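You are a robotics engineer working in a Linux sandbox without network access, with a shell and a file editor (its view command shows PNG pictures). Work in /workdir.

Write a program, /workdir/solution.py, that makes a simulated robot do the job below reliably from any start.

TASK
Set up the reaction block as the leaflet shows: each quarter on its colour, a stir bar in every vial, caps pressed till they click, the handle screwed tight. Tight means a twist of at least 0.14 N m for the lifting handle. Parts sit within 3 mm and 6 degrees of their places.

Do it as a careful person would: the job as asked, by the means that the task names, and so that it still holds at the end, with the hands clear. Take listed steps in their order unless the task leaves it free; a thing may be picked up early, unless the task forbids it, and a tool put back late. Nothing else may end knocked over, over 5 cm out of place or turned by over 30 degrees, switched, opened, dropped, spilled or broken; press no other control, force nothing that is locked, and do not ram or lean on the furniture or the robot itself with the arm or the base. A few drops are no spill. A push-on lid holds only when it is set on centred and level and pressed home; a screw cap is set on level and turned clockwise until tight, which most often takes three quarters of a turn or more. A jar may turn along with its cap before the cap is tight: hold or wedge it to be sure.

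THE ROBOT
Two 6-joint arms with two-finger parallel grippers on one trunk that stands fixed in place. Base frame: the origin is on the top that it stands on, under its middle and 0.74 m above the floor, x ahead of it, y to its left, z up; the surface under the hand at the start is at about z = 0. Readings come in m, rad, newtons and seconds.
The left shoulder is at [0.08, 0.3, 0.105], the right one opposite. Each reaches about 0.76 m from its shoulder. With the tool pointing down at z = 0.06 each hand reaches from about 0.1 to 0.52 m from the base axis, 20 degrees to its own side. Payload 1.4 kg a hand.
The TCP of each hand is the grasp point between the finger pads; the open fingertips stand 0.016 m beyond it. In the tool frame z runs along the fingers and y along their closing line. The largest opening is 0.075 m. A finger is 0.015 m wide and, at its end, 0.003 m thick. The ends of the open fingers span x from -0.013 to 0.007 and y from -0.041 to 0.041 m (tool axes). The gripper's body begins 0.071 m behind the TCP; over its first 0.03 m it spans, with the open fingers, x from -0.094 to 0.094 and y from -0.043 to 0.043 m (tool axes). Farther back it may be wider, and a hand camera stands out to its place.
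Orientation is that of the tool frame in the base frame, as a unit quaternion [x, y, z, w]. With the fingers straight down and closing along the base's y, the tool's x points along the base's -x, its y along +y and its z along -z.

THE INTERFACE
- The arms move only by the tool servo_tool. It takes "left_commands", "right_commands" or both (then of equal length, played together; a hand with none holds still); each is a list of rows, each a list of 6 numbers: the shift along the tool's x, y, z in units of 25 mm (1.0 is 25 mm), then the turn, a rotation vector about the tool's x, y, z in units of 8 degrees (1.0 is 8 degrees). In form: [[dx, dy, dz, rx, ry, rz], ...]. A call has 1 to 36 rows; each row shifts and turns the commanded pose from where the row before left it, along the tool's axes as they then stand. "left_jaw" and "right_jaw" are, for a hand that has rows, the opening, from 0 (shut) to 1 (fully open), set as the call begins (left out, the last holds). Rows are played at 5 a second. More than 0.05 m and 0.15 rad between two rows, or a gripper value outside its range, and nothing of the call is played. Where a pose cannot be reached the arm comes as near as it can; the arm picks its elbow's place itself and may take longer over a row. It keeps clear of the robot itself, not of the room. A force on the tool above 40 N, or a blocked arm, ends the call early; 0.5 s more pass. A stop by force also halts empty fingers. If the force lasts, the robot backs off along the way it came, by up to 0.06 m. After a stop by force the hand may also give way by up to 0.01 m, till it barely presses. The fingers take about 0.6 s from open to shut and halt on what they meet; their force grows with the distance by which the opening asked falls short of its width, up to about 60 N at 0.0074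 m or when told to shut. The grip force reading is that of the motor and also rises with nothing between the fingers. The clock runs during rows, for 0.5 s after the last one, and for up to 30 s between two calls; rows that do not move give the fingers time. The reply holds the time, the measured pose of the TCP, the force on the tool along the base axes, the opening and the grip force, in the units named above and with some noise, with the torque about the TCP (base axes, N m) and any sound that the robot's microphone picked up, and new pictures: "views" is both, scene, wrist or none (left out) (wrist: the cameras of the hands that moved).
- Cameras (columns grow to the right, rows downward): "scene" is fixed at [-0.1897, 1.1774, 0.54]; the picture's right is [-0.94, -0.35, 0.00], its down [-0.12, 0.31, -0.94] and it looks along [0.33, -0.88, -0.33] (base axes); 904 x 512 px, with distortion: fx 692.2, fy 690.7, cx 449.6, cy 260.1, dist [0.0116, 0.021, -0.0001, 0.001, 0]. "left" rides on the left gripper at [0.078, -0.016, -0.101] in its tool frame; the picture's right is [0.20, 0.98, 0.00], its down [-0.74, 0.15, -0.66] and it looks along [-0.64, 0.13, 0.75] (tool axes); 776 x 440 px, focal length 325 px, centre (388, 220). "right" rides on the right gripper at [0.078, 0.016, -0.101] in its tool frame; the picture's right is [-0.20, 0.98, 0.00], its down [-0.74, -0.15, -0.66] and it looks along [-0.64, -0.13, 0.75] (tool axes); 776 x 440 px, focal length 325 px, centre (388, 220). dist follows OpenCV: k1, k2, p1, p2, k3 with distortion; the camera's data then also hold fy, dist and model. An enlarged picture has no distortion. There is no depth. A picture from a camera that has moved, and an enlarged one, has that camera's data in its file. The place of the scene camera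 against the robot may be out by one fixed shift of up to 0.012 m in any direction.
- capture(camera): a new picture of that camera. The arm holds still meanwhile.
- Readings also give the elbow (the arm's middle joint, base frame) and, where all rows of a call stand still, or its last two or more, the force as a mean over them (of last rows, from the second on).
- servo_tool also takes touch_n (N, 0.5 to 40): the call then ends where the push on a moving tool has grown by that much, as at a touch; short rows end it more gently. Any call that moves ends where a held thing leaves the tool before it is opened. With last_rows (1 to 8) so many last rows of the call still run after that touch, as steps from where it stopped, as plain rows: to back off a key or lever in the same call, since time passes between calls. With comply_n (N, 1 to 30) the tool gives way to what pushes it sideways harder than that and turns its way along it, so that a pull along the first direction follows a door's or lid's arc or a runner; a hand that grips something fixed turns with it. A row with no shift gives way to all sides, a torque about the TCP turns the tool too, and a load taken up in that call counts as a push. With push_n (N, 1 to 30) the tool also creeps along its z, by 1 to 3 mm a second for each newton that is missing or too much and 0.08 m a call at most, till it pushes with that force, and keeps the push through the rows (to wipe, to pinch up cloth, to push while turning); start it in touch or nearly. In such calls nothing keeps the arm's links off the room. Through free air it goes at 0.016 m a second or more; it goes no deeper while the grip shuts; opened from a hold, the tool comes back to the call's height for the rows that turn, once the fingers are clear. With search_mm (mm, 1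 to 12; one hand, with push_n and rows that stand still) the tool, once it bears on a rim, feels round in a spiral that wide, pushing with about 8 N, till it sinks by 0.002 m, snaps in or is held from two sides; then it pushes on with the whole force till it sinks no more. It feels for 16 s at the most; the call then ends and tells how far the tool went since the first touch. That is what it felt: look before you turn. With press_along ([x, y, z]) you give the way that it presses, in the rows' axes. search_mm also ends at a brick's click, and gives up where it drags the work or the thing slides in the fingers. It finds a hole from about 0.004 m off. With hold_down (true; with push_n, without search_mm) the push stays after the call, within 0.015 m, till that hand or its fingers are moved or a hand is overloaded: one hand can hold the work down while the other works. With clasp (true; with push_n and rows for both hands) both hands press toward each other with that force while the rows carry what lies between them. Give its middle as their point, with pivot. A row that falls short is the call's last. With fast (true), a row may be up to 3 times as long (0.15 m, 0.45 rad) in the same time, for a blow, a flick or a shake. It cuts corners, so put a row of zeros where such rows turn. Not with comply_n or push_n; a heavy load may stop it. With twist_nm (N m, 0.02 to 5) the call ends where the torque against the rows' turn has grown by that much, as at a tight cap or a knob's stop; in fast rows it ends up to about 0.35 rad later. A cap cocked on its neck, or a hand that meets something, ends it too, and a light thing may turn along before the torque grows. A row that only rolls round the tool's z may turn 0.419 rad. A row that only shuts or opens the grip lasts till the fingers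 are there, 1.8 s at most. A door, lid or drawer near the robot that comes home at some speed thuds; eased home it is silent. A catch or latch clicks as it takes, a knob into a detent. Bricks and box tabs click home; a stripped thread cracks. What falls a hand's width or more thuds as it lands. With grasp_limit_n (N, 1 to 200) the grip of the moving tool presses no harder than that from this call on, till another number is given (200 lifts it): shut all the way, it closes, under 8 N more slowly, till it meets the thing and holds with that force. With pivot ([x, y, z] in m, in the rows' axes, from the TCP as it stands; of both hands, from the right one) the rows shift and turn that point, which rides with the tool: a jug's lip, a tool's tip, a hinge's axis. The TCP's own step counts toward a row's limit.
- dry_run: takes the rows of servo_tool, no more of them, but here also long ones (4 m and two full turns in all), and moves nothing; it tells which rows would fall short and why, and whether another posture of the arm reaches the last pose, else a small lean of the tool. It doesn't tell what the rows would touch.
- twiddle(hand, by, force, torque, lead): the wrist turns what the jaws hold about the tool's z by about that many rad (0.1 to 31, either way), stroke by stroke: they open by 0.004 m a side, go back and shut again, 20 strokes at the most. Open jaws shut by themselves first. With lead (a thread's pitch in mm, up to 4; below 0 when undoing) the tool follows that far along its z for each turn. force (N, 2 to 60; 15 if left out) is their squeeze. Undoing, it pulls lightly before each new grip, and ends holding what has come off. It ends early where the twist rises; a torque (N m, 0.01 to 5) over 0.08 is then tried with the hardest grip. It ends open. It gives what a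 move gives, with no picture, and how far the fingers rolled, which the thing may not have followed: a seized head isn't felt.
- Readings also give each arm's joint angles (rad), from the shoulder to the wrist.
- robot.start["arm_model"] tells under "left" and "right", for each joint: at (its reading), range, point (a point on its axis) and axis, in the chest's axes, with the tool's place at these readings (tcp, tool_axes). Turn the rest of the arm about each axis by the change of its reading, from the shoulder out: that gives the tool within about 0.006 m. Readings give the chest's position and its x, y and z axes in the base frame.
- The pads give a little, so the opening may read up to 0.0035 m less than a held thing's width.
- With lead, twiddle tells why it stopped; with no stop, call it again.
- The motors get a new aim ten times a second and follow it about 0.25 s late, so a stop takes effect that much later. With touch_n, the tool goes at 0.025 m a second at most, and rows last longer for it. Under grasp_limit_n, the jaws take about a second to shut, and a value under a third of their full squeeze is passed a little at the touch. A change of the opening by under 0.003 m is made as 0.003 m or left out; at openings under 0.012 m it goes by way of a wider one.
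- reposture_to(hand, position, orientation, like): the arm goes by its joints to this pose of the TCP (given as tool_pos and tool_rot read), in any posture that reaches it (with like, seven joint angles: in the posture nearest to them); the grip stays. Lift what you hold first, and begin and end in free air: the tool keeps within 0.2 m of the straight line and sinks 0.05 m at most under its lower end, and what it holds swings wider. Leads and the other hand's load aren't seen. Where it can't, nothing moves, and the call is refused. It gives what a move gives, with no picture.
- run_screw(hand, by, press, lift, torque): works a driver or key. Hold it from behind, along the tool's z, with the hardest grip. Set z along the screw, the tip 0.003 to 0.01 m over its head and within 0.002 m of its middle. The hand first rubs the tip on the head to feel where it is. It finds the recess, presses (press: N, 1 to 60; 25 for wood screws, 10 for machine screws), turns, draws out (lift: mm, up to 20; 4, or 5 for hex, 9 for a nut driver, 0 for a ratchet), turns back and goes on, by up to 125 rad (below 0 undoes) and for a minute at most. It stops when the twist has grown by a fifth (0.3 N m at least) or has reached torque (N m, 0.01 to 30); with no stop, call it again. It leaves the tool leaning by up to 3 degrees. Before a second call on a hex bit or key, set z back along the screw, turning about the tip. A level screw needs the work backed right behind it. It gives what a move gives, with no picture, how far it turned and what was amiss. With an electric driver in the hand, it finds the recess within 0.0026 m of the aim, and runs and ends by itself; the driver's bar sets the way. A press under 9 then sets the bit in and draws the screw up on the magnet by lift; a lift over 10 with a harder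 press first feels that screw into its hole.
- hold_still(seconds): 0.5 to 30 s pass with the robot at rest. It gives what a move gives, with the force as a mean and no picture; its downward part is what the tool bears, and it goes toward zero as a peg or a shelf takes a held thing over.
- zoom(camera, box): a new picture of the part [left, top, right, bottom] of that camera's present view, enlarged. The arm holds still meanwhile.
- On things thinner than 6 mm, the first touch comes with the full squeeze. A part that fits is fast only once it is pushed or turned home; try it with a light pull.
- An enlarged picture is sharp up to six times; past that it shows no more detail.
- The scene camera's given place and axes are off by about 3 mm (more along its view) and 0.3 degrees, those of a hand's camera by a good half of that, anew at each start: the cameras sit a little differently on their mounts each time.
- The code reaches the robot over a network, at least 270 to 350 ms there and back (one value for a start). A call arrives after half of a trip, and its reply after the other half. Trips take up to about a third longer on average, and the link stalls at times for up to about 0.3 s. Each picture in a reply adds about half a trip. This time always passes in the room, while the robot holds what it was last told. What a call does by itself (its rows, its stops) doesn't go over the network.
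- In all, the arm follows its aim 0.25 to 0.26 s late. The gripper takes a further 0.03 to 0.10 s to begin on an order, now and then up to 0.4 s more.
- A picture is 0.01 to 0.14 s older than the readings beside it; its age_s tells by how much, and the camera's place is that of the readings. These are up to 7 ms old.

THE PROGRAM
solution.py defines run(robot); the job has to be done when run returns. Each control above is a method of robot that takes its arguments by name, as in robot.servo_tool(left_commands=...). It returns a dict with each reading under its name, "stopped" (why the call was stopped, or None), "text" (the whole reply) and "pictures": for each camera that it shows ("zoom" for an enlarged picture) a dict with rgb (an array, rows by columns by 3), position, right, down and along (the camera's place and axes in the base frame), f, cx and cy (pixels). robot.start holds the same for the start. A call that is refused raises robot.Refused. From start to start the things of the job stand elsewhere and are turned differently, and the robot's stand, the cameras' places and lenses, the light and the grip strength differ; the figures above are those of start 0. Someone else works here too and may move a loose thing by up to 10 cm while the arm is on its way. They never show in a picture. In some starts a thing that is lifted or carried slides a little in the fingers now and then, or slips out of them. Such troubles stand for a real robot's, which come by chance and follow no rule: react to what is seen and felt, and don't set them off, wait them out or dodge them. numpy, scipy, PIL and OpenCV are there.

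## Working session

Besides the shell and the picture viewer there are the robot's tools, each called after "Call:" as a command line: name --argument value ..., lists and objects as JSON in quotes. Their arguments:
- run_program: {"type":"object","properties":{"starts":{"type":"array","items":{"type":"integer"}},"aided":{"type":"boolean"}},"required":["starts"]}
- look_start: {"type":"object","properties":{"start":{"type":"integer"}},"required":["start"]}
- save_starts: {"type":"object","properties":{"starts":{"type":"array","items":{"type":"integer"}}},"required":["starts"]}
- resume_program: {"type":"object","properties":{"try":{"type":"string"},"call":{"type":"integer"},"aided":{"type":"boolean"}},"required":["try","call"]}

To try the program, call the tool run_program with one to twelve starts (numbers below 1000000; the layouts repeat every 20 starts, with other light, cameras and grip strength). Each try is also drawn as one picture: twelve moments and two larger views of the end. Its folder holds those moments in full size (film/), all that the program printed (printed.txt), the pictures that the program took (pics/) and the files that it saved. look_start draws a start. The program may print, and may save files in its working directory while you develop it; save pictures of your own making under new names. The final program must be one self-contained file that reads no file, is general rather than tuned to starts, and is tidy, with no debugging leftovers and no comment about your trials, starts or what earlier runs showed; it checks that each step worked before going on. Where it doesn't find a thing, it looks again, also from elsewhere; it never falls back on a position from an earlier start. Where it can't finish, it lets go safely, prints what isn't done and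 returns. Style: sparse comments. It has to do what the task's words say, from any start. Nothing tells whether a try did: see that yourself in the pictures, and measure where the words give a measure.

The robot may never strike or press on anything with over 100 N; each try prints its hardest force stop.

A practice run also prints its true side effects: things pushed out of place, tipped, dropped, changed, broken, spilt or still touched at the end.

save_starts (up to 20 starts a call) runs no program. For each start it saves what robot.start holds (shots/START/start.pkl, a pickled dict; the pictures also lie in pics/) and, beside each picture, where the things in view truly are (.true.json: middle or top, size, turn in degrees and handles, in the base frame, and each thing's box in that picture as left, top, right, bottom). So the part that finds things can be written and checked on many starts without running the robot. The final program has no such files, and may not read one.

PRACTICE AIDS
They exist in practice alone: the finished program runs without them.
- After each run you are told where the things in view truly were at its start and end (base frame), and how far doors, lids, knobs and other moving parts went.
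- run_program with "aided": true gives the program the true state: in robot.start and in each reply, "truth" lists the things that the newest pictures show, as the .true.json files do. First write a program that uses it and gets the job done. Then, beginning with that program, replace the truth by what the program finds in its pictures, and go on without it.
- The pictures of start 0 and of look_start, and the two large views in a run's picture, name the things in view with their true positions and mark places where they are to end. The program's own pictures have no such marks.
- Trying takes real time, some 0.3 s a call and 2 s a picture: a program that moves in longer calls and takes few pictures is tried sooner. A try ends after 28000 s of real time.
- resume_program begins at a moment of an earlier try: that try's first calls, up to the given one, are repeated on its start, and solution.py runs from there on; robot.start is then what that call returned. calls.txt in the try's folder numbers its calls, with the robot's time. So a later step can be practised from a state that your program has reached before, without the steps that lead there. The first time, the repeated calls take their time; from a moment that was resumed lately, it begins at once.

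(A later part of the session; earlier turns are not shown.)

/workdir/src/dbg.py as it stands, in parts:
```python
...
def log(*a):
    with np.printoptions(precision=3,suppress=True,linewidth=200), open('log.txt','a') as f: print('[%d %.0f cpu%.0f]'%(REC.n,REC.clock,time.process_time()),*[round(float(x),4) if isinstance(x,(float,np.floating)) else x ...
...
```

```bash
cd /workdir; grep -n "found\|Quarter" runs/024_start88/log.txt | head -50 | cut -c1-200; cat dev/ms.py; python3 dev/ms.py 024_start88 2 776 121 123 132 135; cat src/g_find.py
```

```text
12:[54 141 cpu23] found Stirrer [343.492 103.857  60.711] 0.5746
13:[54 141 cpu23] found Leaflet [524.901 106.    140.   ] 0.0
14:[54 141 cpu23] found Ring [418.295 513.566  20.935] 0.7578
15:[54 141 cpu23] found Quarter [243.324 493.828  24.263] 9.5124
16:[54 141 cpu23] found Quarter [288.678 282.59   25.222] 0.601
17:[54 141 cpu23] found Quarter [286.822 377.199  25.362] 0.5834
18:[54 141 cpu23] found Quarter [441.343 283.473  22.66 ] 0.4932
19:[54 141 cpu23] found Handle [372.49  315.117  41.125] 0.7484
20:[54 141 cpu23] found Cap [ 447.087 -335.202    4.337] 1.4151
21:[54 141 cpu23] found Cap [ 375.887 -309.469    7.515] 13.1694
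22:[54 141 cpu23] found Cap [ 364.125 -200.546   11.445] 1.2618
23:[54 141 cpu23] found Cap [368.305 -28.249  12.242] 1.4732
24:[54 141 cpu23] found Probe [368.441 244.948  56.164] 1.0698
25:[54 141 cpu23] found Vial [ 304.368 -294.22    39.528] 0.3136
26:[54 141 cpu23] found Vial [491.807 -47.646  36.774] 0.5564
27:[54 141 cpu23] found Vial [ 478.658 -107.576   36.704] 1.3368
28:[54 141 cpu23] found Vial [ 236.073 -337.768   34.293] 0.4345
29:[54 141 cpu23] found Bar [ 272.515 -253.319   17.901] 0.3198
30:[54 141 cpu23] found Bar [ 274.51  -183.264   18.904] 1.467
31:[54 141 cpu23] found Bar [ 275.985 -115.733   20.404] 0.0698
32:[54 141 cpu23] found Bar [278.67  -45.837  19.756] 1.3899
51:[75 192 cpu25] PLAN Quarter red 1.2621 left [441.343 283.473  22.66 ] tilt 15.0  [370.417  78.34   73.439]
52:[77 198 cpu25] inspect Quarter 0.9195 [-2.348  2.628 -0.924 -9.082 12.994 -1.629] TR [-3.7 14.9  1.2] tilt 0/1
53:[79 201 cpu25] inspect Quarter 0.8766 [ 0.544  0.038 -0.086  0.627  4.926  2.807] TR [-4.3 14.9  1.3] tilt 0/2
69:[98 233 cpu27] PLAN Quarter green 1.6083 left [288.678 282.59   25.222] tilt 15.0  [316.829 129.37   73.982]
70:[100 239 cpu27] inspect Quarter 0.6737 [ 1.055  0.939  0.289  4.93  11.482  2.998] TR [-5.  12.  -2.4] tilt 0/1
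71:[102 243 cpu28] inspect Quarter 0.7888 [ 0.095 -0.513  0.187  0.696 -2.225 -0.402] TR [-5.  12.5 -2.6] tilt 0/1
88:[119 273 cpu30] PLAN Quarter yellow 1.8138 left [243.324 493.828  24.263] tilt 15.0  [369.137 130.65   73.458]
89:[121 279 cpu30] inspect Quarter 0.4877 [  0.018  -2.141   3.089 -12.062  -2.675 -18.996] TR [ 0.5 21.8 -3.2] tilt 10/10
90:[123 283 cpu30] inspect Quarter 0.4802 [-0.175  0.258  0.059 -0.948  7.409  1.45 ] TR [ 0.6 21.5 -3.3] tilt 10/9
105:[146 327 cpu31] LOST Quarter [368.788 129.756 115.236]
125:    raise Hopeless("a part was not found")
126:<run_path>.Hopeless: a part was not found
import sys,glob,cv2
sys.path.insert(0,'/workdir')
import rec
d,cols,w=sys.argv[1],int(sys.argv[2]),int(sys.argv[3])
fs=[f for n in sys.argv[4:] for f in sorted(glob.glob('/workdir/runs/%s/shot/%04d_*'%(d,int(n))))]
rec.sheet([cv2.imread(f)[...,::-1] for f in fs],'/workdir/view/m.png',cols,w,[f.split('/')[-1] for f in fs])
def outlines(view, paint):
    mask = np.uint8((likeness(view.smooth, paint) > 0.5) & view.free)
    return [c[:, 0].astype(float) for c in cv2.findContours(mask, cv2.RETR_EXTERNAL, cv2.CHAIN_APPROX_NONE)[0] if len(c) >= 16]


def find_dots(view):
    """The holder's pose from three or four of its colour dots, with their places in its frame and in the picture."""
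    options = []
    for paint, angle in QUADRANT.items():
        options.append([None])
        for outline in outlines(view, paint):
            P = np.float32(view.at_height(outline, FLOOR)[:, :2])
            centre, r = cv2.minEnclosingCircle(P)
            if 0.009 < r < 0.02 and cv2.contourArea(P) > 0.45 * np.pi * r * r:
                options[-1].append((0.036 * np.exp(1j * (angle + np.pi / 4)), complex(*centre)))
    best = (0.009, None)
    for dots in itertools.product(*options):
        if sum(d is not None for d in dots) >= 3:
            own, seen = np.array([d for d in dots if d]).T
            spin, centre = np.polyfit(own, seen, 1)
            error = abs(own * spin + centre - seen).max() + 0.003 * (4 - len(own))
            if error < best[0] and 0.72 < abs(spin) < 1.35:
                own, seen = (np.c_[z.real, z.imag, [FLOOR] * len(z)] for z in (own, seen))
                best = error, (pose([centre.real, centre.imag, 0], about(2, np.angle(spin))), own, view.pixel(seen))
    return best[1]


def measure_camera(view, stirrer):
    """Places the view's camera against the holder, however far it was off. Tells whether that worked."""
    found = find_dots(view)
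    if found is None:
        return False
    P, start = put(stirrer.T, found[1]), view.cam

    def misfit(x):
        view.place(nudged(start, x))
        return np.r_[(view.pixel(P) - found[2]).ravel() / (0.004 * view.f), x / np.repeat([0.02, 0.07], 3)]

    view.place(nudged(start, least_squares(misfit, np.zeros(6), x_scale=0.01).x))
    for reach in (0.004, 0.0015):
        adjust([view], [stirrer], reach=reach, loose=(0.02, 0.1))
    return stirrer.match > 0.55 and stirrer.points > 80


def tones(rgb):
    """Lightness, warmth and greenness, on scales on which a change of light is a mere shift."""
    logs = np.log(np.asarray(rgb, np.float32) + 6)
    return logs @ np.array([[0.3, 1, -0.5], [0.5, 0, 1], [0.2, -1, -0.5]], np.float32)


def paint_map(view, paint):
    if paint in HUES:
        return likeness(view.smooth, paint)
    light, warmth, green = np.moveaxis(tones(view.smooth), -1, 0)
    tint = abs(warmth) + abs(green)
    usual = np.median(light[view.free])
    if paint == "black":
        return ramp(light - usual, -0.45, -0.85) * ramp(tint, 0.45, 0.3)
    pale = light - 1.2 * tint
    k = int(view.f * (0.06 if paint == "label" else 0.17)) | 1
    return ramp(cv2.morphologyEx(pale, cv2.MORPH_TOPHAT, np.ones((k, k), np.uint8)), 0.1, 0.4) * ramp(tint, 0.3, 0.18)


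def hulls(part):
    if isinstance(part.shape, Stirrer):
        bodies = [grid((-0.125, 0.081), (-0.08, 0.08), (0, 0.045)), barrel(0.07, [EZ * 0.05, EZ * RIM])]
    elif isinstance(part.shape, Ring):
        P = np.stack([spots(r, z, 16) for r in (Ring.inner, Ring.outer + 0.001) for z in (0, Ring.height)], 1)
        bodies = np.concatenate([P, np.roll(P, 1, 0)], 1)
    else:
        bodies = [skin(part.shape)]
    return [put(part.T, P) for P in bodies]


def floor_map(view, parts):
    """The pixels that neither the hand nor one of these parts takes up."""
    return view.free & ~view.cover(P for part in parts for P in hulls(part))


def sight(view, known, paint):
    """Where a paint may be looked for, where it is seen, and what speaks against a part's border."""
    floor, like = floor_map(view, known), paint_map(view, paint)
    if paint == "orange":
        floor |= (like > 0.5) & floor_map(view, [p for p in known if p.shape.paint == paint])
    return view, floor, like, like + 3 * ramp(hsv(view.smooth)[..., 1], 0.45, 0.6) if paint == "label" else like


def shown(view, P):
    uv = view.pixel(P)
    return np.flatnonzero((norm(P - view.eye) < 0.5) & view.inside(uv, -0.06 * view.f))


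def paint_scores(shape, poses, sights, quick=False):
    inner, outer = shape.stencil()
    inner, sums = inner[::max(1, len(inner) // 4)] if quick else inner, np.zeros((4, len(poses)))
    for view, floor, like, against in sights:
        i = shown(view, put(poses, shape.middle[None])[:, 0])
        weight = (0.25 / norm(poses[i, :3, 3] - view.eye)) ** 2
        uv = view.pixel(put(poses[i], inner))
        ok = view.inside(uv) & view.pick(floor, uv)
        sums[:2, i] += weight * [(view.pick(like, uv) * ok).mean(1), ok.mean(1)]
        if not quick:
            uv, low = (view.pixel(put(poses[i], outer - EZ * z)) for z in (0, shape.drop))
            ok = view.inside(uv) & view.inside(low) & view.pick(floor, uv) & view.pick(floor, low)
            sums[2:, i] += weight * [(np.minimum(view.pick(against, uv), view.pick(against, low)) * ok).mean(1), ok.mean(1)]
    return (sums[0] / (sums[1] + 0.15) - (0 if quick else (sums[2] + 0.1) / (sums[3] + 0.2)))


def glass_map(view, floor):
    """Glass is a little greener than any blend of table, board and paper. Strong colours tell nothing."""
    light, warmth, green = np.moveaxis(tones(cv2.GaussianBlur(np.float32(view.smooth), (0, 0), view.f / 270)), -1, 0)
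    green = green - 0.14 * warmth + 0.014 * light
    plain = floor & (abs(warmth) < 0.5) & (light > 3.7)
    green -= np.median(green[plain]) if plain.any() else 0
    plain &= (green > -0.035) & (green < 0.075)
    coarse = np.uint8(np.where(plain, green, 0)[::4, ::4] * 1000 + 100.5)
    usual = cv2.resize(cv2.medianBlur(coarse, int(view.f / 12) | 1), light.shape[::-1]) / np.float32(1000) - 0.1
    known = cv2.erode(np.uint8(plain), np.ones((5, 5)))
    return np.stack([ramp(green - usual, 0.003, 0.018) * known, known, light], -1)


VIAL_BODY = np.vstack([heading(np.array([-0.6, 0, 0.6])) * 0.012 + EZ * z for z in (0.008, 0.016, 0.024, 0.032, 0.056)])
VIAL_BESIDE = np.vstack([grid([0], (-0.018, 0.018), (0.006, 0.018, 0.03, 0.044, 0.056)), grid([-0.015], (-0.006, 0.006), [0.068]),
                         grid([0.015], (-0.006, 0.006), [-0.006])])
VIAL_BAND = np.vstack([heading(np.array([-0.6, 0, 0.6])) * 0.0138 + EZ * z for z in (0.043, 0.032, 0.054)])


def vial_scores(shape, poses, sights, quick=False):
    sums = np.zeros((6, len(poses)))
    for view, glass in sights:
        i = shown(view, put(poses, shape.middle[None])[:, 0])
        way, axis = unit(view.eye - poses[i, :3, 3]), poses[i, :3, 2]
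        side = unit(np.cross(axis, way))
        facing = pose(poses[i, :3, 3], np.stack([np.cross(side, axis), side, axis], -1))
        steep = (way * axis).sum(1)
        flipped = facing @ pose(R=about(2, np.pi * (steep < 0)))
        weight = (0.25 / norm(poses[i, :3, 3] - view.eye)) ** 2 * ramp(abs(steep), 1, 0.8)

        def read(frames, P):
            uv = view.pixel(put(frames, P))
            return view.pick(glass, uv) * view.inside(uv)[..., None]

        sums[:2, i] += weight * read(facing, VIAL_BODY[[4, 10]] if quick else VIAL_BODY)[..., :2].mean(1).T
        if not quick:
            sums[2:4, i] += weight * read(flipped, VIAL_BESIDE)[..., :2].mean(1).T
            band = read(facing, VIAL_BAND).reshape(-1, 3, 3, 3)
            step = band[:, :1, :, 2] - band[:, 1:, :, 2]
            weight = weight * band[..., 1].mean((1, 2)) ** 2 
            sums[4:, i] += weight * [np.clip(step.min(1) * 5, -0.5, 1).mean(1), np.ones(len(i))]
    return sums[0] / (sums[1] + 0.4) - sums[2] / (sums[3] + 0.1) + 0.4 * sums[4] / (sums[5] + 0.3)


def find_leaflet(views, stirrer):
    """The longest straight border between the table and something paler behind the stirrer."""
    P = grid(np.arange(0.08, 0.4, 0.003) + stirrer.T[0, 3], np.arange(-0.62, 0.62, 0.006), [0])
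    sums = np.zeros((2, len(P)), np.float32)
    for view in views:
        floor = floor_map(view, [stirrer])
        near, far = view.pixel(P - EX * 0.007), view.pixel(P + [0.004, 0, 0.006])
        ok = view.open_at(near) & view.open_at(far) & view.pick(floor, near) & (norm(P - view.eye) < 0.5)
        step = tones(view.pick(view.smooth, far[ok])) - tones(view.pick(view.smooth, near[ok]))
        sums[:, ok] += [ramp(step[:, 1], -0.04, -0.12) * ramp(step[:, 0], -0.15, 0), np.ones(len(step))]
    rows = len(np.unique(P[:, 0]))
    border, best = (sums[0] / (sums[1] + 0.3)).reshape(rows, -1), (0.25, None)
    for slope in np.arange(-0.2, 0.21, 0.015):
        kernel = np.zeros((41, 71), np.float32)
        kernel[np.round(20 - 2 * slope * np.arange(-35, 36)).astype(int), np.arange(71)] = 1 / 71
        score = cv2.filter2D(border, -1, kernel, borderType=cv2.BORDER_CONSTANT).ravel()
        if score.max() > best[0]:
            best = score.max(), Part(Leaflet(), pose(P[score.argmax()], about(2, slope)))
    return best[1]


def level_map(views, known):
    """For each cell of the floor grid: how far round it table or board is bare, and its height."""
    sums = np.zeros((3, len(FLOOR_GRID)))
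    for view in views:
        i = shown(view, FLOOR_GRID)
        uv = view.pixel(FLOOR_GRID[i] + 0.003 * EZ)
        light, warmth, green = np.moveaxis(tones(view.smooth), -1, 0)
        usual = cv2.medianBlur(np.uint8(light * 40), int(view.f / 12) | 1) / 40
        rough = (abs(light - usual) > 0.22) | (abs(warmth) > 0.55) | (abs(green) > 0.12) | (light < 3.4)
        weight = (view.inside(uv) & view.pick(floor_map(view, known), uv)) * (0.25 / norm(FLOOR_GRID[i] - view.eye)) ** 4
        sums[:, i] += weight * [view.pick(warmth, uv), view.pick(rough, uv), np.ones(len(i))]
    sheet = lambda a: a.reshape(len(np.unique(FLOOR_GRID[:, 0])), -1)
    away = lambda cells: cv2.distanceTransform(np.pad(np.uint8(~sheet(cells)), 1), cv2.DIST_L2, 5)[1:-1, 1:-1].ravel() * 0.004
    seen, (warmth, rough) = sums[2] > 0.02, sums[:2] / (sums[2] + 1e-9)
    barred = (seen & (rough > 0.4)) | (away(seen) > 0.035)
    warm = warmth > np.percentile(warmth[seen & ~barred], [12, 80]).mean()
    warm = away(seen & warm) < away(seen & ~warm)
    return np.maximum(away(barred | ~warm), away(barred | warm)), 0.006 * ~warm


def peaks(poses, scores, shape, least, most, apart=0):
    ends = put(poses, shape.middle + np.outer((-1, 1), EX) * (0.02 if isinstance(shape, Quarter) else 0))
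    out = []
    while len(out) < most and len(scores) and scores.max() > least:
        k = scores.argmax()
        out.append((scores[k], poses[k]))
        scores = np.where(norm(ends - ends[k]).max(1) < (apart or np.clip(shape.bound, 0.016, 0.022 if shape.opaque else 0.03)), -9, scores)
    return out


def guesses(shape, views, known, places):
    """Likely poses of such a part, with its middle over one of the places."""
    turned = lambda poses, turns: (poses[:, None] @ turns).reshape(-1, 4, 4)
    if isinstance(shape, Vial):
        sights = [(v, glass_map(v, floor_map(v, known))) for v in views]
        low = places[vial_scores(shape, pose(places - 0.006 * EZ - 0.01 * EX), sights, True) > 0.2]
        sets = pose(places), turned(pose(low), spins(12) @ pose([-0.02, 0, 0.012], about(1, np.pi / 2)))
        sets = [poses[vial_scores(shape, poses, sights, True) > 0.15] for poses in sets]
        return [peak for poses in sets for peak in peaks(poses, vial_scores(shape, poses, sights), shape, 0.22, 7)]
    sights = [sight(v, known, shape.paint) for v in views]
    poses = pose(places[paint_scores(shape, pose(places), sights, True) > 0.2])
    if not shape.symmetric:
        poses = turned(poses, spins(20, 180) if isinstance(shape, Bar) else spins(6))
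    return peaks(poses, paint_scores(shape, poses, sights), shape, 0.2, 2 * shape.count + (3 if isinstance(shape, Quarter) else 1))


def refine(part, views, known, reach=0.004):
    """Fits the part to the nearest views that show it, and leaves these as they were."""
    middle = put(part.T, part.shape.middle)
    views = sorted((v for v in views if v.open_at(v.pixel(middle))), key=lambda v: norm(v.eye - middle) / v.f)[:4]
    cameras = [v.cam for v in views]
    adjust(views, [part], [p for p in known if norm(p.T[:3, 3] - middle) < 0.25], reach, (0.001, 0.2 * DEG))
    for view, cam in zip(views, cameras):
        view.place(cam)


def overlap(a, b):
    return a.shape.distance(put(inv(a.T) @ b.T, skin(b.shape))).min() < -0.003 or norm(a.middle - b.middle) < 0.012


def genuine(part, views):
    """An empty saddle has the outline of a stir bar, but is no paler than what is round it."""
    def paleness(view, P):
        uv = view.pixel(put(part.T, P))
        light, warmth, green = tones(view.sample(uv[view.open_at(uv)])).T
        return light - 1.2 * (abs(warmth) + abs(green))

    if not isinstance(part.shape, Bar):
        return True
    top, around = grid((-0.0015, 0, 0.0015), np.linspace(-0.005, 0.005, 5), [0.002]), spots(0.016, -0.004, 24)
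    samples = ((paleness(view, top), paleness(view, around)) for view in views)
    return any(min(len(a), len(b)) > 6 and np.percentile(a, 70) > np.median(b) + 0.24 for a, b in samples)


def detect(shape, views, known, places):
    """Parts of that shape that the views show, the surest first."""
    found, kept = [], []
    for score, T in guesses(shape, views, known, places):
        part = Part(shape, T)
        refine(part, views, known)
        part.score = score + part.match
        found.append(part)
    for part in sorted(found, key=lambda p: -p.score):
        sure = part.match > 0.42 and part.score > shape.least and genuine(part, views)
        if sure and not any(overlap(other, part) for other in kept + known):
            kept.append(part)
    return kept


def patches(shape, views, known, centre):
    """Points near the centre, at any height, round which all views show the part's paint."""
    span, size = np.arange(-0.16, 0.161, 0.005), 0.006 if isinstance(shape, Ring) else 0.4 * shape.outer
    P = centre * [1, 1, 0] + grid(span, span, np.arange(0.005, 0.14, 0.007))
    sums = np.zeros((2, len(P)))
    for view in views:
        like = paint_map(view, shape.paint) * floor_map(view, [p for p in known if p.shape.paint == shape.paint or shape.paint not in HUES])
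        like = cv2.GaussianBlur(np.float32(like), (0, 0), size * view.f / 0.27)
        for offset in spots(0.071, 0, 12) if isinstance(shape, Ring) else [0]:
            uv = view.pixel(P + offset)
            sums += view.open_at(uv) * [np.sqrt(view.pick(like, uv)), np.ones(len(P))]
    return [T[:3, 3] for _, T in peaks(pose(P), sums[0] / (sums[1] + 0.3 * sums[1].max()), shape, 0.2, 3, 0.025)]


def fallen(shape, views, known, centre):
    """The part that the views show best near the centre, however it lies and whatever it lies on."""
    turns = [S @ pose(R=about(1, tilt * DEG) @ about(2, spin * DEG)) for tilt, spin in [(0, 0), *shape.lies]
             for S in spins(360 if shape.symmetric and tilt % 180 == 0 else 30 if isinstance(shape, Ring) else 12)]
    tries, best = [], (0, None)
    for point, T in itertools.product(patches(shape, views, known, centre), turns):
        T = pose(point) @ T @ pose((shape.drop / 2 - shape.height) * EZ)
        shift, score = best_shift(views, [Part(shape, T)], (), 0.012, steps=9)
        tries.append((score, shifted(T, shift)))
    upright = [t for t in tries if t[1][2, 2] > 0.99]
    for _, T in [t for some, n in ((tries, 8), (upright, 2)) for t in sorted(some, key=lambda t: -t[0])[:n]]:
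        part = Part(shape, T)
        for reach in (0.006, 0.003):
            part.doubt = moved_doubt(doubts(0.006, 12 * DEG), np.eye(3), part.T[:3, 3] - part.middle)
            refine(part, views, known, reach)
        if part.match > 0.5 and not any(overlap(other, part) for other in known):
            best = max(best, ((part.match - 0.4) * part.points, part), key=lambda b: b[0])
    return best[1]


def stranded(shape, view, known, holder):
    """A vial that lies across the quarters or leans in a hole's mouth: its band is white, and the rest of it dulls their colours."""
    span, top = np.arange(-0.06, 0.061, 0.003), FLOOR + Quarter.height
    P = grid(span, span, [top + shape.outer])
    lying = pose(P[(radius(P) > 0.019) & (radius(P) < 0.056)])[:, None] @ spins(6) @ pose(R=about(1, np.pi / 2)) @ pose(-shape.middle)
    feet = grid((-0.003, 0, 0.003), [0], (-0.008, -0.005, -0.002, 0.002), np.arange(22, 71, 8) * DEG)
    mouths = np.array([shifted(quadrant(colour), Quarter.height * EZ) for colour in QUADRANT])
    leaning = (mouths[:, None] @ spins(6))[:, :, None] @ pose(feet[:, :3], about(1, feet[:, 3]))
    poses = holder.T @ np.vstack([lying.reshape(-1, 4, 4), leaning.reshape(-1, 4, 4)])
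    side = unit(np.cross(poses[:, :3, 2], view.eye - poses[:, :3, 3]))
    facing = pose(poses[:, :3, 3], np.stack([np.cross(side, poses[:, :3, 2]), side, poses[:, :3, 2]], -1))
    free = floor_map(view, [p for p in known if isinstance(p.shape, (Handle, Vial))])
    _, tint, value = np.moveaxis(hsv(view.smooth), -1, 0)

    def read(image, P, unseen):
        uv = view.pixel(put(facing, P))
        return np.where(view.inside(uv) & view.pick(free, uv), view.pick(image, uv), unseen)

    band, dull = read(ramp(tint, 0.2, 0.1) * value, VIAL_BAND, 0.2).reshape(-1, 3, 3), ramp(tint, 0.6, 0.45)
    scores = ramp((band[:, :1] - band[:, 1:]).min(1), 0, 0.15).mean(1) + read(dull, VIAL_BODY, 0.5).mean(1)
    scores -= read(dull, VIAL_BESIDE, 0.3).mean(1)
    found = [Part(shape, T) for _, T in peaks(poses, scores, shape, 1.0, 6, 0.004)]
    for part in found:
        if part.T[2, 2] > 0.2:
            part.doubt = doubts(0.003, 5 * DEG)
        refine(part, [view], known)
    log('stranded', scores.max(), [(p.middle, round(p.match, 2), p.points) for p in found])
    found = [part for part in found if part.match > 0.5 and not any(overlap(other, part) for other in known)]
    return max(found, key=lambda part: part.match * part.points, default=None)


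def holder_guess(view, centre, paints):
    """The pose near the centre at which the holder's dots, or the quarters on them, fit their colours best."""
    span = np.arange(-0.12, 0.121, 0.004)
    poses = (centre @ pose(grid(span, span, [0]))[:, None] @ pose(R=about(2, np.arange(-40, 41, 4) * DEG))).reshape(-1, 4, 4)
    score = np.zeros(len(poses))
    for colour in QUADRANT:
        inner, outer = spots(0.009, 0, 8), spots(0.017, 0, 8)
        if colour in paints:
            inner, outer = Quarter(colour).stencil()[0], spots(0.011, Quarter.height - 0.002, 6)
        like = likeness(view.smooth, colour) * (hsv(view.smooth)[..., 2] > 0.25)
        for P, weight in ((inner[::1 + len(inner) // 12], 1), (outer, -0.5)):
            uv = view.pixel(put(poses @ quadrant(colour), P))
            score += weight * (view.pick(like, uv) * view.open_at(uv)).mean(1)
    return poses[score.argmax()]
```

View /workdir/view/m.png

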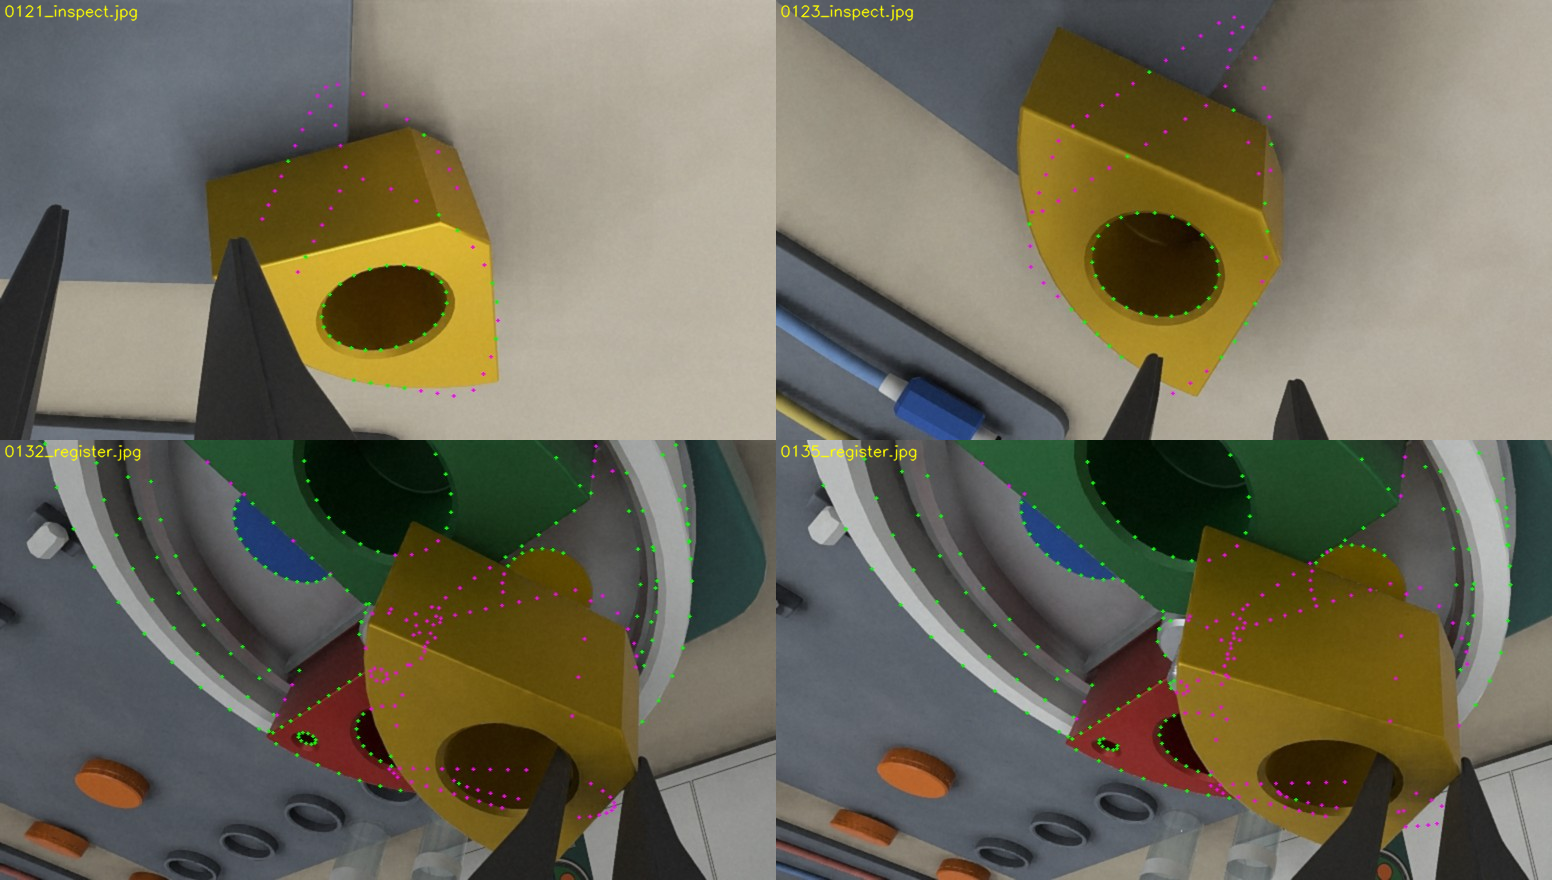

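```bash
cd /workdir; cat dev/heldstat.py; python3 - <<'E'
import glob,re,numpy as np,collections
d=collections.defaultdict(list)
for f in sorted(glob.glob('runs/0[12]*_start*/log.txt')):
    r=f.split('/')[1]
    if r[:3] not in ('017','018','020','021','023','024'): continue
    for l in open(f):
        m=re.match(r'\[(\d+) .*?\] inspect (\w+) ([\d.]+) ',l)
        if m: d[m[2]].append((float(m[3]),r,m[1],l.split(']',2)[-1].strip()[-40:]))
for k,v in d.items():
    v.sort()
    a=np.array([x[0] for x in v])
    print(k,len(v),np.percentile(a,[1,2,5,10,25,50]).round(2))
    print('   ',[(round(x[0],2),x[1][:3]+'_'+x[1][9:],x[2]) for x in v[:14]])
E
python3 dev/heldstat.py 017 018 020 023 024
```

```text
import re,glob,sys,collections,numpy as np
rows=collections.defaultdict(list)
for f in sorted(sum((glob.glob('/workdir/runs/%s_*/log.txt'%r) for r in sys.argv[1:]),[])):
    kind=None;last=None
    for l in open(f):
        m=re.search(r'PLAN (\w+)',l)
        if m: kind=m.group(1)
        m=re.match(r'\[(\d+) .*?\] held ([\d.]+) (\d+)',l)
        if m: last=(float(m.group(2)),int(m.group(3)),f.split('/')[-2],int(m.group(1)))
        m=re.search(r'line up (\d)',l)
        if m and int(m.group(1))>0: rows[kind].append(last)
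for k,v in rows.items():
    a=np.array([x[:2] for x in v]);print(k,len(v),'match',np.percentile(a[:,0],[0,1,5,50]).round(2),'points',np.percentile(a[:,1],[0,1,5,50]), 'm*p',np.percentile(a.prod(1),[0,1,5,50]).round())
    if k!='Bar': print('   ',[(x[2][:3]+x[2][9:],x[3],round(x[0],2),x[1]) for x in sorted(v,key=lambda x:x[0]*x[1])[:9]])
Ring 140 [0.91 0.93 0.94 0.95 0.97 0.97]
    [(0.89, '020_70', '59'), (0.91, '018_49', '59'), (0.92, '024_70', '59'), (0.93, '024_70', '57'), (0.93, '018_53', '59'), (0.93, '020_70', '57'), (0.94, '024_87', '59'), (0.94, '018_45', '59'), (0.94, '023_87', '59'), (0.94, '021_103', '69'), (0.95, '021_103', '67'), (0.95, '021_113', '56'), (0.95, '017_58', '60'), (0.95, '018_45', '57')]
Quarter 567 [0.49 0.55 0.66 0.71 0.79 0.87]
    [(0.0, '023_84', '77'), (0.0, '024_83', '83'), (0.0, '024_86', '82'), (0.01, '017_31', '194'), (0.03, '017_28', '101'), (0.48, '024_88', '123'), (0.49, '024_88', '121'), (0.53, '024_81', '104'), (0.54, '023_81', '105'), (0.55, '023_84', '106'), (0.55, '024_81', '106'), (0.55, '018_41', '111'), (0.56, '017_31', '107'), (0.56, '023_81', '107')]
Handle 128 [0.49 0.55 0.59 0.61 0.65 0.68]
    [(0.09, '021_106', '955'), (0.47, '023_81', '206'), (0.52, '023_81', '204'), (0.58, '017_27', '181'), (0.58, '023_86', '191'), (0.58, '024_87', '173'), (0.59, '023_73', '172'), (0.59, '020_70', '170'), (0.6, '024_70', '173'), (0.6, '020_55', '182'), (0.6, '023_87', '181'), (0.61, '017_26', '216'), (0.61, '024_81', '194'), (0.61, '020_70', '168')]
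Vial 599 [0.42 0.47 0.51 0.55 0.6  0.66]
    [(0.2, '023_88', '410'), (0.25, '024_81', '699'), (0.35, '024_70', '285'), (0.37, '021_113', '306'), (0.4, '021_113', '349'), (0.42, '021_113', '311'), (0.42, '021_113', '313'), (0.43, '018_41', '316'), (0.44, '018_48', '264'), (0.45, '018_50', '301'), (0.46, '020_54', '332'), (0.47, '017_43', '370'), (0.47, '021_101', '387'), (0.47, '018_48', '307')]
Bar 507 [0.48 0.55 0.64 0.69 0.74 0.8 ]
    [(0.0, '017_28', '437'), (0.05, '017_28', '476'), (0.32, '017_28', '456'), (0.46, '021_101', '543'), (0.46, '017_28', '592'), (0.48, '017_28', '444'), (0.51, '021_119', '483'), (0.52, '021_118', '503'), (0.52, '020_55', '366'), (0.54, '020_55', '368'), (0.55, '020_65', '460'), (0.56, '021_101', '560'), (0.56, '020_70', '432'), (0.58, '017_28', '442')]
Cap 510 [0.   0.69 0.76 0.78 0.81 0.84]
    [(0.0, '017_27', '579'), (0.0, '017_43', '555'), (0.0, '018_41', '561'), (0.0, '018_44', '599'), (0.0, '020_62', '533'), (0.0, '021_111', '528'), (0.0, '021_113', '731'), (0.0, '024_75', '519'), (0.67, '023_73', '444'), (0.68, '024_81', '482'), (0.69, '023_81', '492'), (0.69, '017_30', '456'), (0.72, '021_107', '502'), (0.73, '020_56', '530')]
Probe 114 [0.56 0.58 0.7  0.73 0.76 0.79]
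    [(0.24, '021_108', '608'), (0.56, '017_26', '639'), (0.57, '017_43', '620'), (0.62, '017_43', '622'), (0.69, '017_24', '618'), (0.7, '018_44', '665'), (0.7, '024_75', '639'), (0.72, '021_111', '690'), (0.72, '024_86', '605'), (0.72, '023_76', '623'), (0.73, '018_48', '619'), (0.73, '023_84', '665'), (0.73, '020_64', '644'), (0.73, '018_51', '607')]
Ring 62 match [0.75 0.75 0.84 0.92] points [ 79.    79.61  95.   100.  ] m*p [73. 74. 75. 91.]
    [('01758', 70, 0.92, 79), ('02470', 69, 0.75, 99), ('02070', 69, 0.75, 100), ('02373', 70, 0.94, 80), ('01853', 70, 0.93, 81), ('02054', 70, 0.84, 101), ('01740', 75, 0.86, 99), ('02487', 72, 0.87, 98), ('01759', 73, 0.87, 98)]
Quarter 339 match [0.32 0.44 0.49 0.76] points [22.   23.38 39.   57.  ] m*p [10. 12. 19. 44.]
    [('01845', 119, 0.45, 23), ('02065', 122, 0.43, 24), ('01758', 123, 0.47, 23), ('02065', 124, 0.5, 24), ('02065', 125, 0.5, 24), ('02057', 113, 0.56, 22), ('02385', 117, 0.48, 26), ('02385', 120, 0.57, 23), ('01848', 134, 0.53, 25)]
Handle 79 match [0.78 0.78 0.81 0.86] points [59.   60.56 65.9  70.  ] m*p [47. 50. 53. 60.]
    [('02387', 211, 0.8, 59), ('02376', 209, 0.83, 61), ('02381', 220, 0.78, 68), ('02381', 219, 0.79, 67), ('02386', 275, 0.86, 62), ('01842', 185, 0.81, 68), ('01743', 193, 0.81, 68), ('02381', 216, 0.78, 71), ('01727', 194, 0.84, 67)]
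Vial 312 match [0.32 0.4  0.53 0.73] points [32.   41.11 57.   68.  ] m*p [20. 23. 33. 52.]
    [('02064', 273, 0.49, 42), ('02064', 295, 0.69, 32), ('02064', 274, 0.54, 41), ('02383', 328, 0.32, 70), ('01724', 294, 0.52, 45), ('01724', 293, 0.53, 48), ('02064', 276, 0.62, 41), ('01844', 272, 0.7, 37), ('02383', 316, 0.38, 68)]
Bar 256 match [0. 0. 0. 0.] points [0. 0. 0. 0.] m*p [0. 0. 0. 0.]
Cap 334 match [0.   0.   0.48 0.77] points [ 0.  0. 13. 53.] m*p [ 0.  0.  6. 42.]
    [('01727', 483, 0.0, 0), ('02487', 442, 0.0, 0), ('02487', 459, 0.0, 0), ('02487', 476, 0.0, 0), ('02487', 477, 0.0, 0), ('02487', 497, 0.0, 1), ('02475', 536, 0.17, 9), ('02475', 535, 0.18, 9), ('02377', 480, 0.29, 13)]
Probe 77 match [0.69 0.7  0.71 0.79] points [42. 42. 42. 44.] m*p [31. 31. 31. 35.]
    [('02475', 649, 0.73, 42), ('02483', 676, 0.72, 43), ('02072', 604, 0.7, 44), ('01853', 562, 0.7, 44), ('02057', 634, 0.69, 45), ('02072', 601, 0.72, 44), ('02385', 685, 0.76, 42), ('02065', 635, 0.74, 43), ('02474', 628, 0.74, 43)]
```

```bash
cd /workdir; cat src/d_fit.py; sed -n '/^class Quarter/,/^class Handle/p' src/b_shapes.py; sed -n '/^class Shape/,/^class Stirrer/p' src/b_shapes.py
```

```text
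HUES = {"red": 0, "orange": 24, "yellow": 46, "green": 134, "blue": 222, "teal": 165}


def hsv(rgb):
    flat = np.asarray(rgb, np.float32).reshape(-1, 1, 3) / 255
    return cv2.cvtColor(flat, cv2.COLOR_RGB2HSV).reshape(np.shape(rgb))


def ramp(x, zero, one):
    return np.clip((x - zero) / (one - zero), 0, 1)


def likeness(rgb, paint):
    h, s, v = np.moveaxis(hsv(rgb), -1, 0)
    if paint in HUES:
        wide = 2.0 if paint in ("green", "blue") else 1.0
        return ramp(abs((h - HUES[paint] + 180) % 360 - 180), 16 * wide, 8 * wide) * ramp(s, 0.3, 0.45) * ramp(v, 0.03, 0.08)
    if paint == "white":
        return ramp(s, 0.3, 0.18) * ramp(v, 0.2, 0.35)
    if paint == "black":
        return ramp(v, 0.4, 0.25)
    return ramp(s, 0.5, 0.3)


def contrast(inner, outer, paint):
    """How much the step between two colours looks like the border of a face with that paint."""
    step = (inner - outer) / (40 + (inner + outer).mean(-1, keepdims=True) / 2)
    lighter = step.mean(-1)
    size = abs(lighter) + 1.5 * norm(step - lighter[..., None])
    if paint == "label":
        return np.maximum(lighter, 0) / (abs(lighter) + 0.08) * likeness(inner, "white")
    if paint == "band":
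        return size / (size + 0.12) * likeness(inner, "white") * (0.6 + 0.4 * (lighter > 0))
    if paint in ("rim", "fold", "fine"):
        beyond = likeness(outer, "orange")
        return size / (size + 0.15) * likeness(inner, "orange") * (1 - 0.7 * beyond if paint == "rim" else beyond)
    return size / (size + 0.15) * (0.7 if paint == "shiny" else likeness(inner, paint))


def hidden(P, eye, blockers):
    way = unit(eye - P)
    out = np.zeros(len(P), bool)
    steps = np.r_[np.arange(0.0015, 0.07, 0.002), np.arange(0.07, 0.16, 0.004)]
    for shape, T in blockers:
        middle = put(T, shape.middle) - P
        near = np.flatnonzero(~out & (norm(np.cross(middle, way)) < shape.bound))
        if len(near):
            Q = put(inv(T), (P[near, None] + way[near, None] * steps[:, None]).reshape(-1, 3))
            out[near] = shape.hides(Q).reshape(len(near), -1).any(1)
    return out


class Trace:
    """The edges of one part that one view can show."""

    def __init__(self, view, part, others=()):
        self.view, self.part = view, part
        T = part.pose_in(view)
        edges = part.shape.edges(put(inv(T), view.eye))
        P, along, inward = (np.concatenate([e[k] for e in edges]) for k in range(3))
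        paint = np.concatenate([[e[3]] * len(e[0]) for e in edges])
        keep = view.open_at(view.pixel(put(T, P))) & ((paint != "fine") | (view.f > 2500 * norm(view.eye - T[:3, 3])))
        keep[keep] = ~hidden(put(T, P[keep]), view.eye, [(p.shape, p.pose_in(view)) for p in {part, *others}])
        self.P, self.along, self.inward, self.paint = P[keep], along[keep], inward[keep], paint[keep]

    def project(self):
        view, T = self.view, self.part.pose_in(self.view)
        self.world = put(T, self.P)
        self.uv = view.pixel(self.world)
        self.scale = view.f / np.maximum(put(view.back, self.world)[:, 2], 0.02)

    def orient(self):
        self.project()
        view, T = self.view, self.part.pose_in(self.view)
        self.tangent = unit(view.pixel(put(T, self.P + 1e-4 * self.along)) - self.uv)
        normal = self.tangent[:, ::-1] * [1, -1]
        side = ((view.pixel(put(T, self.P + 1e-4 * self.inward)) - self.uv) * normal).sum(1)
        self.normal = normal * np.where(side < 0, -1, 1)[:, None]

    def border(self, inner, outer):
        """How much each pair of colours looks like the two sides of its edge."""
        strength = np.zeros(inner.shape[:-1])
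        for paint in set(self.paint):
            i = self.paint == paint
            strength[i] = contrast(inner[i], outer[i], paint)
        return strength

    def votes(self, shifts):
        """How much of the outline fits after each of these shifts in the picture."""
        sides = [self.uv[:, None] + shifts + (self.normal * self.scale[:, None] * d)[:, None] for d in (0.001, -0.001)]
        strength = self.border(*(np.float32(self.view.pick(self.view.smooth, uv)) for uv in sides))
        return (strength * self.view.open_at(sides[0]) * self.view.open_at(sides[1])).sum(0)

    def search(self, reach):
        self.orient()
        view, width = self.view, np.maximum(reach * self.scale, 1.5)
        k = np.arange(-10, 11)
        step = np.maximum(width / 5, 0.7)
        spots = self.uv[:, None] + self.normal[:, None] * (step[:, None] * k)[..., None]
        colours = sum(view.sample(spots + self.tangent[:, None] * t) for t in (-2, 0, 2)) / 3
        strength = self.border(colours[:, 2:], colours[:, :-2]) * view.open_at(spots[:, 2:]) * view.open_at(spots[:, :-2])
        slope = norm(colours[:, 2:] - colours[:, :-2]) + 1e-3
        peak = (slope[:, 1:-1] >= slope[:, 2:]) & (slope[:, 1:-1] >= slope[:, :-2])
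        strength = strength[:, 1:-1] * peak
        best = (strength * np.exp(-0.5 * (step[:, None] * k[2:-2] / width[:, None]) ** 2)).argmax(1)
        rows = np.arange(len(best))
        a, b, c = (slope[rows, best + j] for j in range(3))
        offset = step * (k[2:-2][best] + np.clip((a - c) / np.minimum(2 * (a + c - 2 * b), -1e-6), -0.5, 0.5))
        self.found, self.strength = self.uv + self.normal * offset[:, None], strength[rows, best]

    def misfit(self):
        """Distances (m) from the edges found, and the directions in which they were measured."""
        self.project()
        view = self.view
        lean = -((self.uv - view.centre) * self.normal).sum(1) / view.f
        return ((self.found - self.uv) * self.normal).sum(1) / self.scale, np.c_[self.normal, lean] @ view.cam[:3, :3].T

    def agreement(self):
        error = self.misfit()[0]
        return ramp(self.strength, 0.08, 0.3) * (abs(error) < 0.0004 + 0.7 / self.scale)


def best_shift(views, parts, others, span, axes=np.eye(3), steps=21):
    """The shift of the parts, up to span each way, with which their outlines as a whole fit the pictures best, and its score."""
    shifts, score = grid(*[np.linspace(-span, span, steps)] * len(axes)) @ axes, 0
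    for view in views:
        traces = [t for t in (Trace(view, part, [*parts, *others]) for part in parts) if len(t.P)]
        for t in traces:
            t.orient()
            middle, step = t.world.mean(0), span / (0.6 * steps) * t.scale.mean()
            moves = np.round((view.pixel(middle + shifts) - view.pixel(middle)) / step) @ [1, 1j]
            cells, index = np.unique(moves, return_inverse=True)
            score = score + t.votes(np.c_[cells.real, cells.imag] * step)[index] / (sum(len(t.P) for t in traces) + 5)
    score = score - 0.06 * (norm(shifts) / span) ** 2
    return shifts[score.argmax()], score.max()


def agreement(traces):
    """How many points of these traces lie on an edge, as a share, and how many there are."""
    votes = np.concatenate([t.agreement() for t in traces] + [[]])
    return votes.sum() / (len(votes) + 3), len(votes)


def closeness(views):
    """A finer measure than agreement, for choosing between fits that both agree."""
    votes = np.concatenate([t.strength * np.exp(-0.5 * (t.misfit()[0] / (0.0001 + 0.5 / t.scale)) ** 2)
                            for v in views for t in v.traces] + [[]])
    return votes.sum() / (len(votes) + 30)


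def lever(direction, P, origin):
    return np.c_[direction, np.cross(P - origin, direction)]


def adjust(views, parts, others=(), reach=0.004, loose=(0.0007, 0.15 * DEG)):
    """Moves parts and cameras, each as far as its doubt allows, till model edges lie on picture edges."""
    things = [*parts, *views]
    slot = {t: slice(6 * k, 6 * k + 6) for k, t in enumerate(things)}
    prior = np.zeros((6 * len(things),) * 2)
    for t in things:
        prior[slot[t], slot[t]] = np.linalg.inv(t.doubt) if t in parts else np.diag(np.repeat(loose, 3) ** -2.0)
    x = np.concatenate([t.strayed() for t in things])
    traces = []
    for k, width in enumerate(np.geomspace(reach, 0.0003, 7)):
        if k in (0, 2, 4):
            traces = [t for t in (Trace(v, p, [*parts, *others]) for v in views for p in parts) if len(t.P)]
        for t in traces:
            t.search(width)
        for shrink in (1.0, 0.6, 0.4):
            H, g = prior.copy(), -prior @ x
            for t in traces:
                error, direction = t.misfit()
                noise = np.hypot(0.0002, 0.6 / t.scale)
                weight = t.strength / (noise ** 2 + (width / 4) ** 2) / (1 + (error / (shrink * width + noise)) ** 2) ** 2
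                J = np.zeros((len(error), len(x)))
                J[:, slot[t.part]] = lever(direction, t.world, t.part.pose_in(t.view)[:3, 3])
                if t.part.holder is not t.view.arm:
                    J[:, slot[t.view]] = -lever(direction, t.world, t.view.eye)
                H += J.T @ (J * weight[:, None])
                g += J.T @ (weight * error)
            d = np.linalg.solve(H, g)
            x += d
            for t in things:
                t.nudge(d[slot[t]])
    spread = np.linalg.inv(H)
    for p in parts:
        p.match, p.points = agreement(t for t in traces if t.part is p)
    for v in views:
        v.spread, v.traces = spread[slot[v], slot[v]], [t for t in traces if t.view is v]
class Quarter(Shape):
    """Its origin lies under the vial hole, its x points away from the holder's axis."""
    outer, height, symmetric = 0.044, 0.034, False
    arc, flat, nose, bore, depth = 0.0609, 0.0019, 0.0095, 0.0142, 0.029
    socket, drop, lean, spin = np.array([0.0061, -0.0298]), height, 6 * DEG, 8 * DEG
    fall, sway, squeeze, lead, bias, lies = 0.005, 5 * DEG, 45, 0.011, 0.001, [(90, 135), (90, -135), (180, 0), (90, 0)]
    tips = [(32, 135, 0), (32, -135, 0), (32, 0, 0), (112, 135, 90), (112, -135, 90)]

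    def stencil(self):
        P = grid(np.arange(-0.036, 0.037, 0.006), np.arange(-0.051, 0.052, 0.006), [self.height])
        d = self.outline(P)
        return P[(d < -0.002) & (radius(P) > self.bore + 0.002)][::2], P[(d > 0.002) & (d < 0.007)][::2]

    def outline(self, P):
        Q = P + EX * PITCH_CIRCLE
        return np.maximum.reduce([radius(Q) - self.arc, self.nose - Q[..., 0], self.flat - (Q[..., 0] - abs(Q[..., 1])) * 0.7071])

    def corners(self):
        far, near = np.sqrt(self.arc ** 2 - self.flat ** 2), self.nose * np.sqrt(2) - self.flat
        P = np.array([[near, self.flat, 0], [far, self.flat, 0], [self.flat, far, 0], [self.flat, near, 0]])
        return P @ about(2, np.pi / 4) - EX * PITCH_CIRCLE

    def edges(self, eye):
        C, top, half, paint = self.corners() + EZ * 0.0003, EZ * 0.0333, np.pi / 4 - np.arcsin(self.flat / self.arc), self.paint
        out = [circle(self.arc, z, 14, face, paint, (-PITCH_CIRCLE, 0), -half, 2 * half)
               for z, face in ((0.0003, UPWARD), (0.0336, INWARD))]
        out += [circle(self.bore, 0.0325, 24, OUTWARD, paint)]
        for i, j, n in ((0, 1, 10), (2, 3, 10), (3, 0, 3)):
            out += [line(C[i], C[j], n, EZ, paint), line(C[i] + top, C[j] + top, n, np.cross(EZ, unit(C[j] - C[i])), paint)]
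        out += [line(c, c + top, 5, -unit(c), paint) for c in C]
        if paint == "red":
            out += [circle(0.0025, 0.0325, 10, OUTWARD, paint, self.socket)]
        return out

    def distance(self, P):
        body = np.maximum.reduce([self.outline(P), -P[..., 2], P[..., 2] - 0.0336])
        r = np.minimum(radius(P) - self.bore, radius(P[..., :2] - self.socket) - 0.0025 if self.paint == "red" else 1)
        hole = np.minimum(r, (r + 0.0325 - P[..., 2]) * 0.707)
        return np.maximum(body, -np.maximum(hole, self.height - self.depth - P[..., 2]))


class Handle(Shape):
class Shape:
    """Lean, spin and rise say how far a resting part may be off its guess, and sway how far it may turn in the fingers.
    Drop is the height of its painted body, fall that from which it may be left to slide into its seat, and play its room there.
    Lead is how far it goes into the seat at first. Lies are the tilts and spins at which it can lie once it has fallen,
    and tips those at which it may be let go on the table, each with the tilt at which it then settles.
    Seated tells how high, how tilted and how far aside it may seem to be when it is in its seat."""
    opaque, symmetric, paint, lean, spin, rise, sway, count = True, True, "steel", 4 * DEG, 1e-4, 0.0035, 1.2 * DEG, 1
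    outer, height, drop, fall, play, squeeze, least = 0.0, 0.0, 0.0, 0.0, 0.001, 25, 0.85
    lead, bias, lies, tips, seated = 0.008, 0.0, [(90, 0)], [], (0.002, 3 * DEG, 0.003)

    def __init__(self, paint=None):
        self.paint = paint or self.paint
        self.middle = EZ * self.height / 2
        self.bound = np.hypot(self.outer, self.height / 2)

    def stencil(self):
        """Points of the top face, and points just beside it."""
        return spots(self.outer * 0.6, self.height - 0.002, 8), spots(self.outer + 0.005, self.height - 0.002, 12)

    def hides(self, P):
        return self.distance(P) < -0.0002


class Leaflet(Shape):
    """A board that leans back along x, with the origin in the middle of its foot."""
    outer, height = 0.33, 0.28

    def distance(self, P):
        return np.maximum(block(P, (0, -0.215, -0.1), (0.2, 0.215, self.height)), 0.48 * P[..., 2] - 0.877 * P[..., 0])


class Stirrer(Shape):
```

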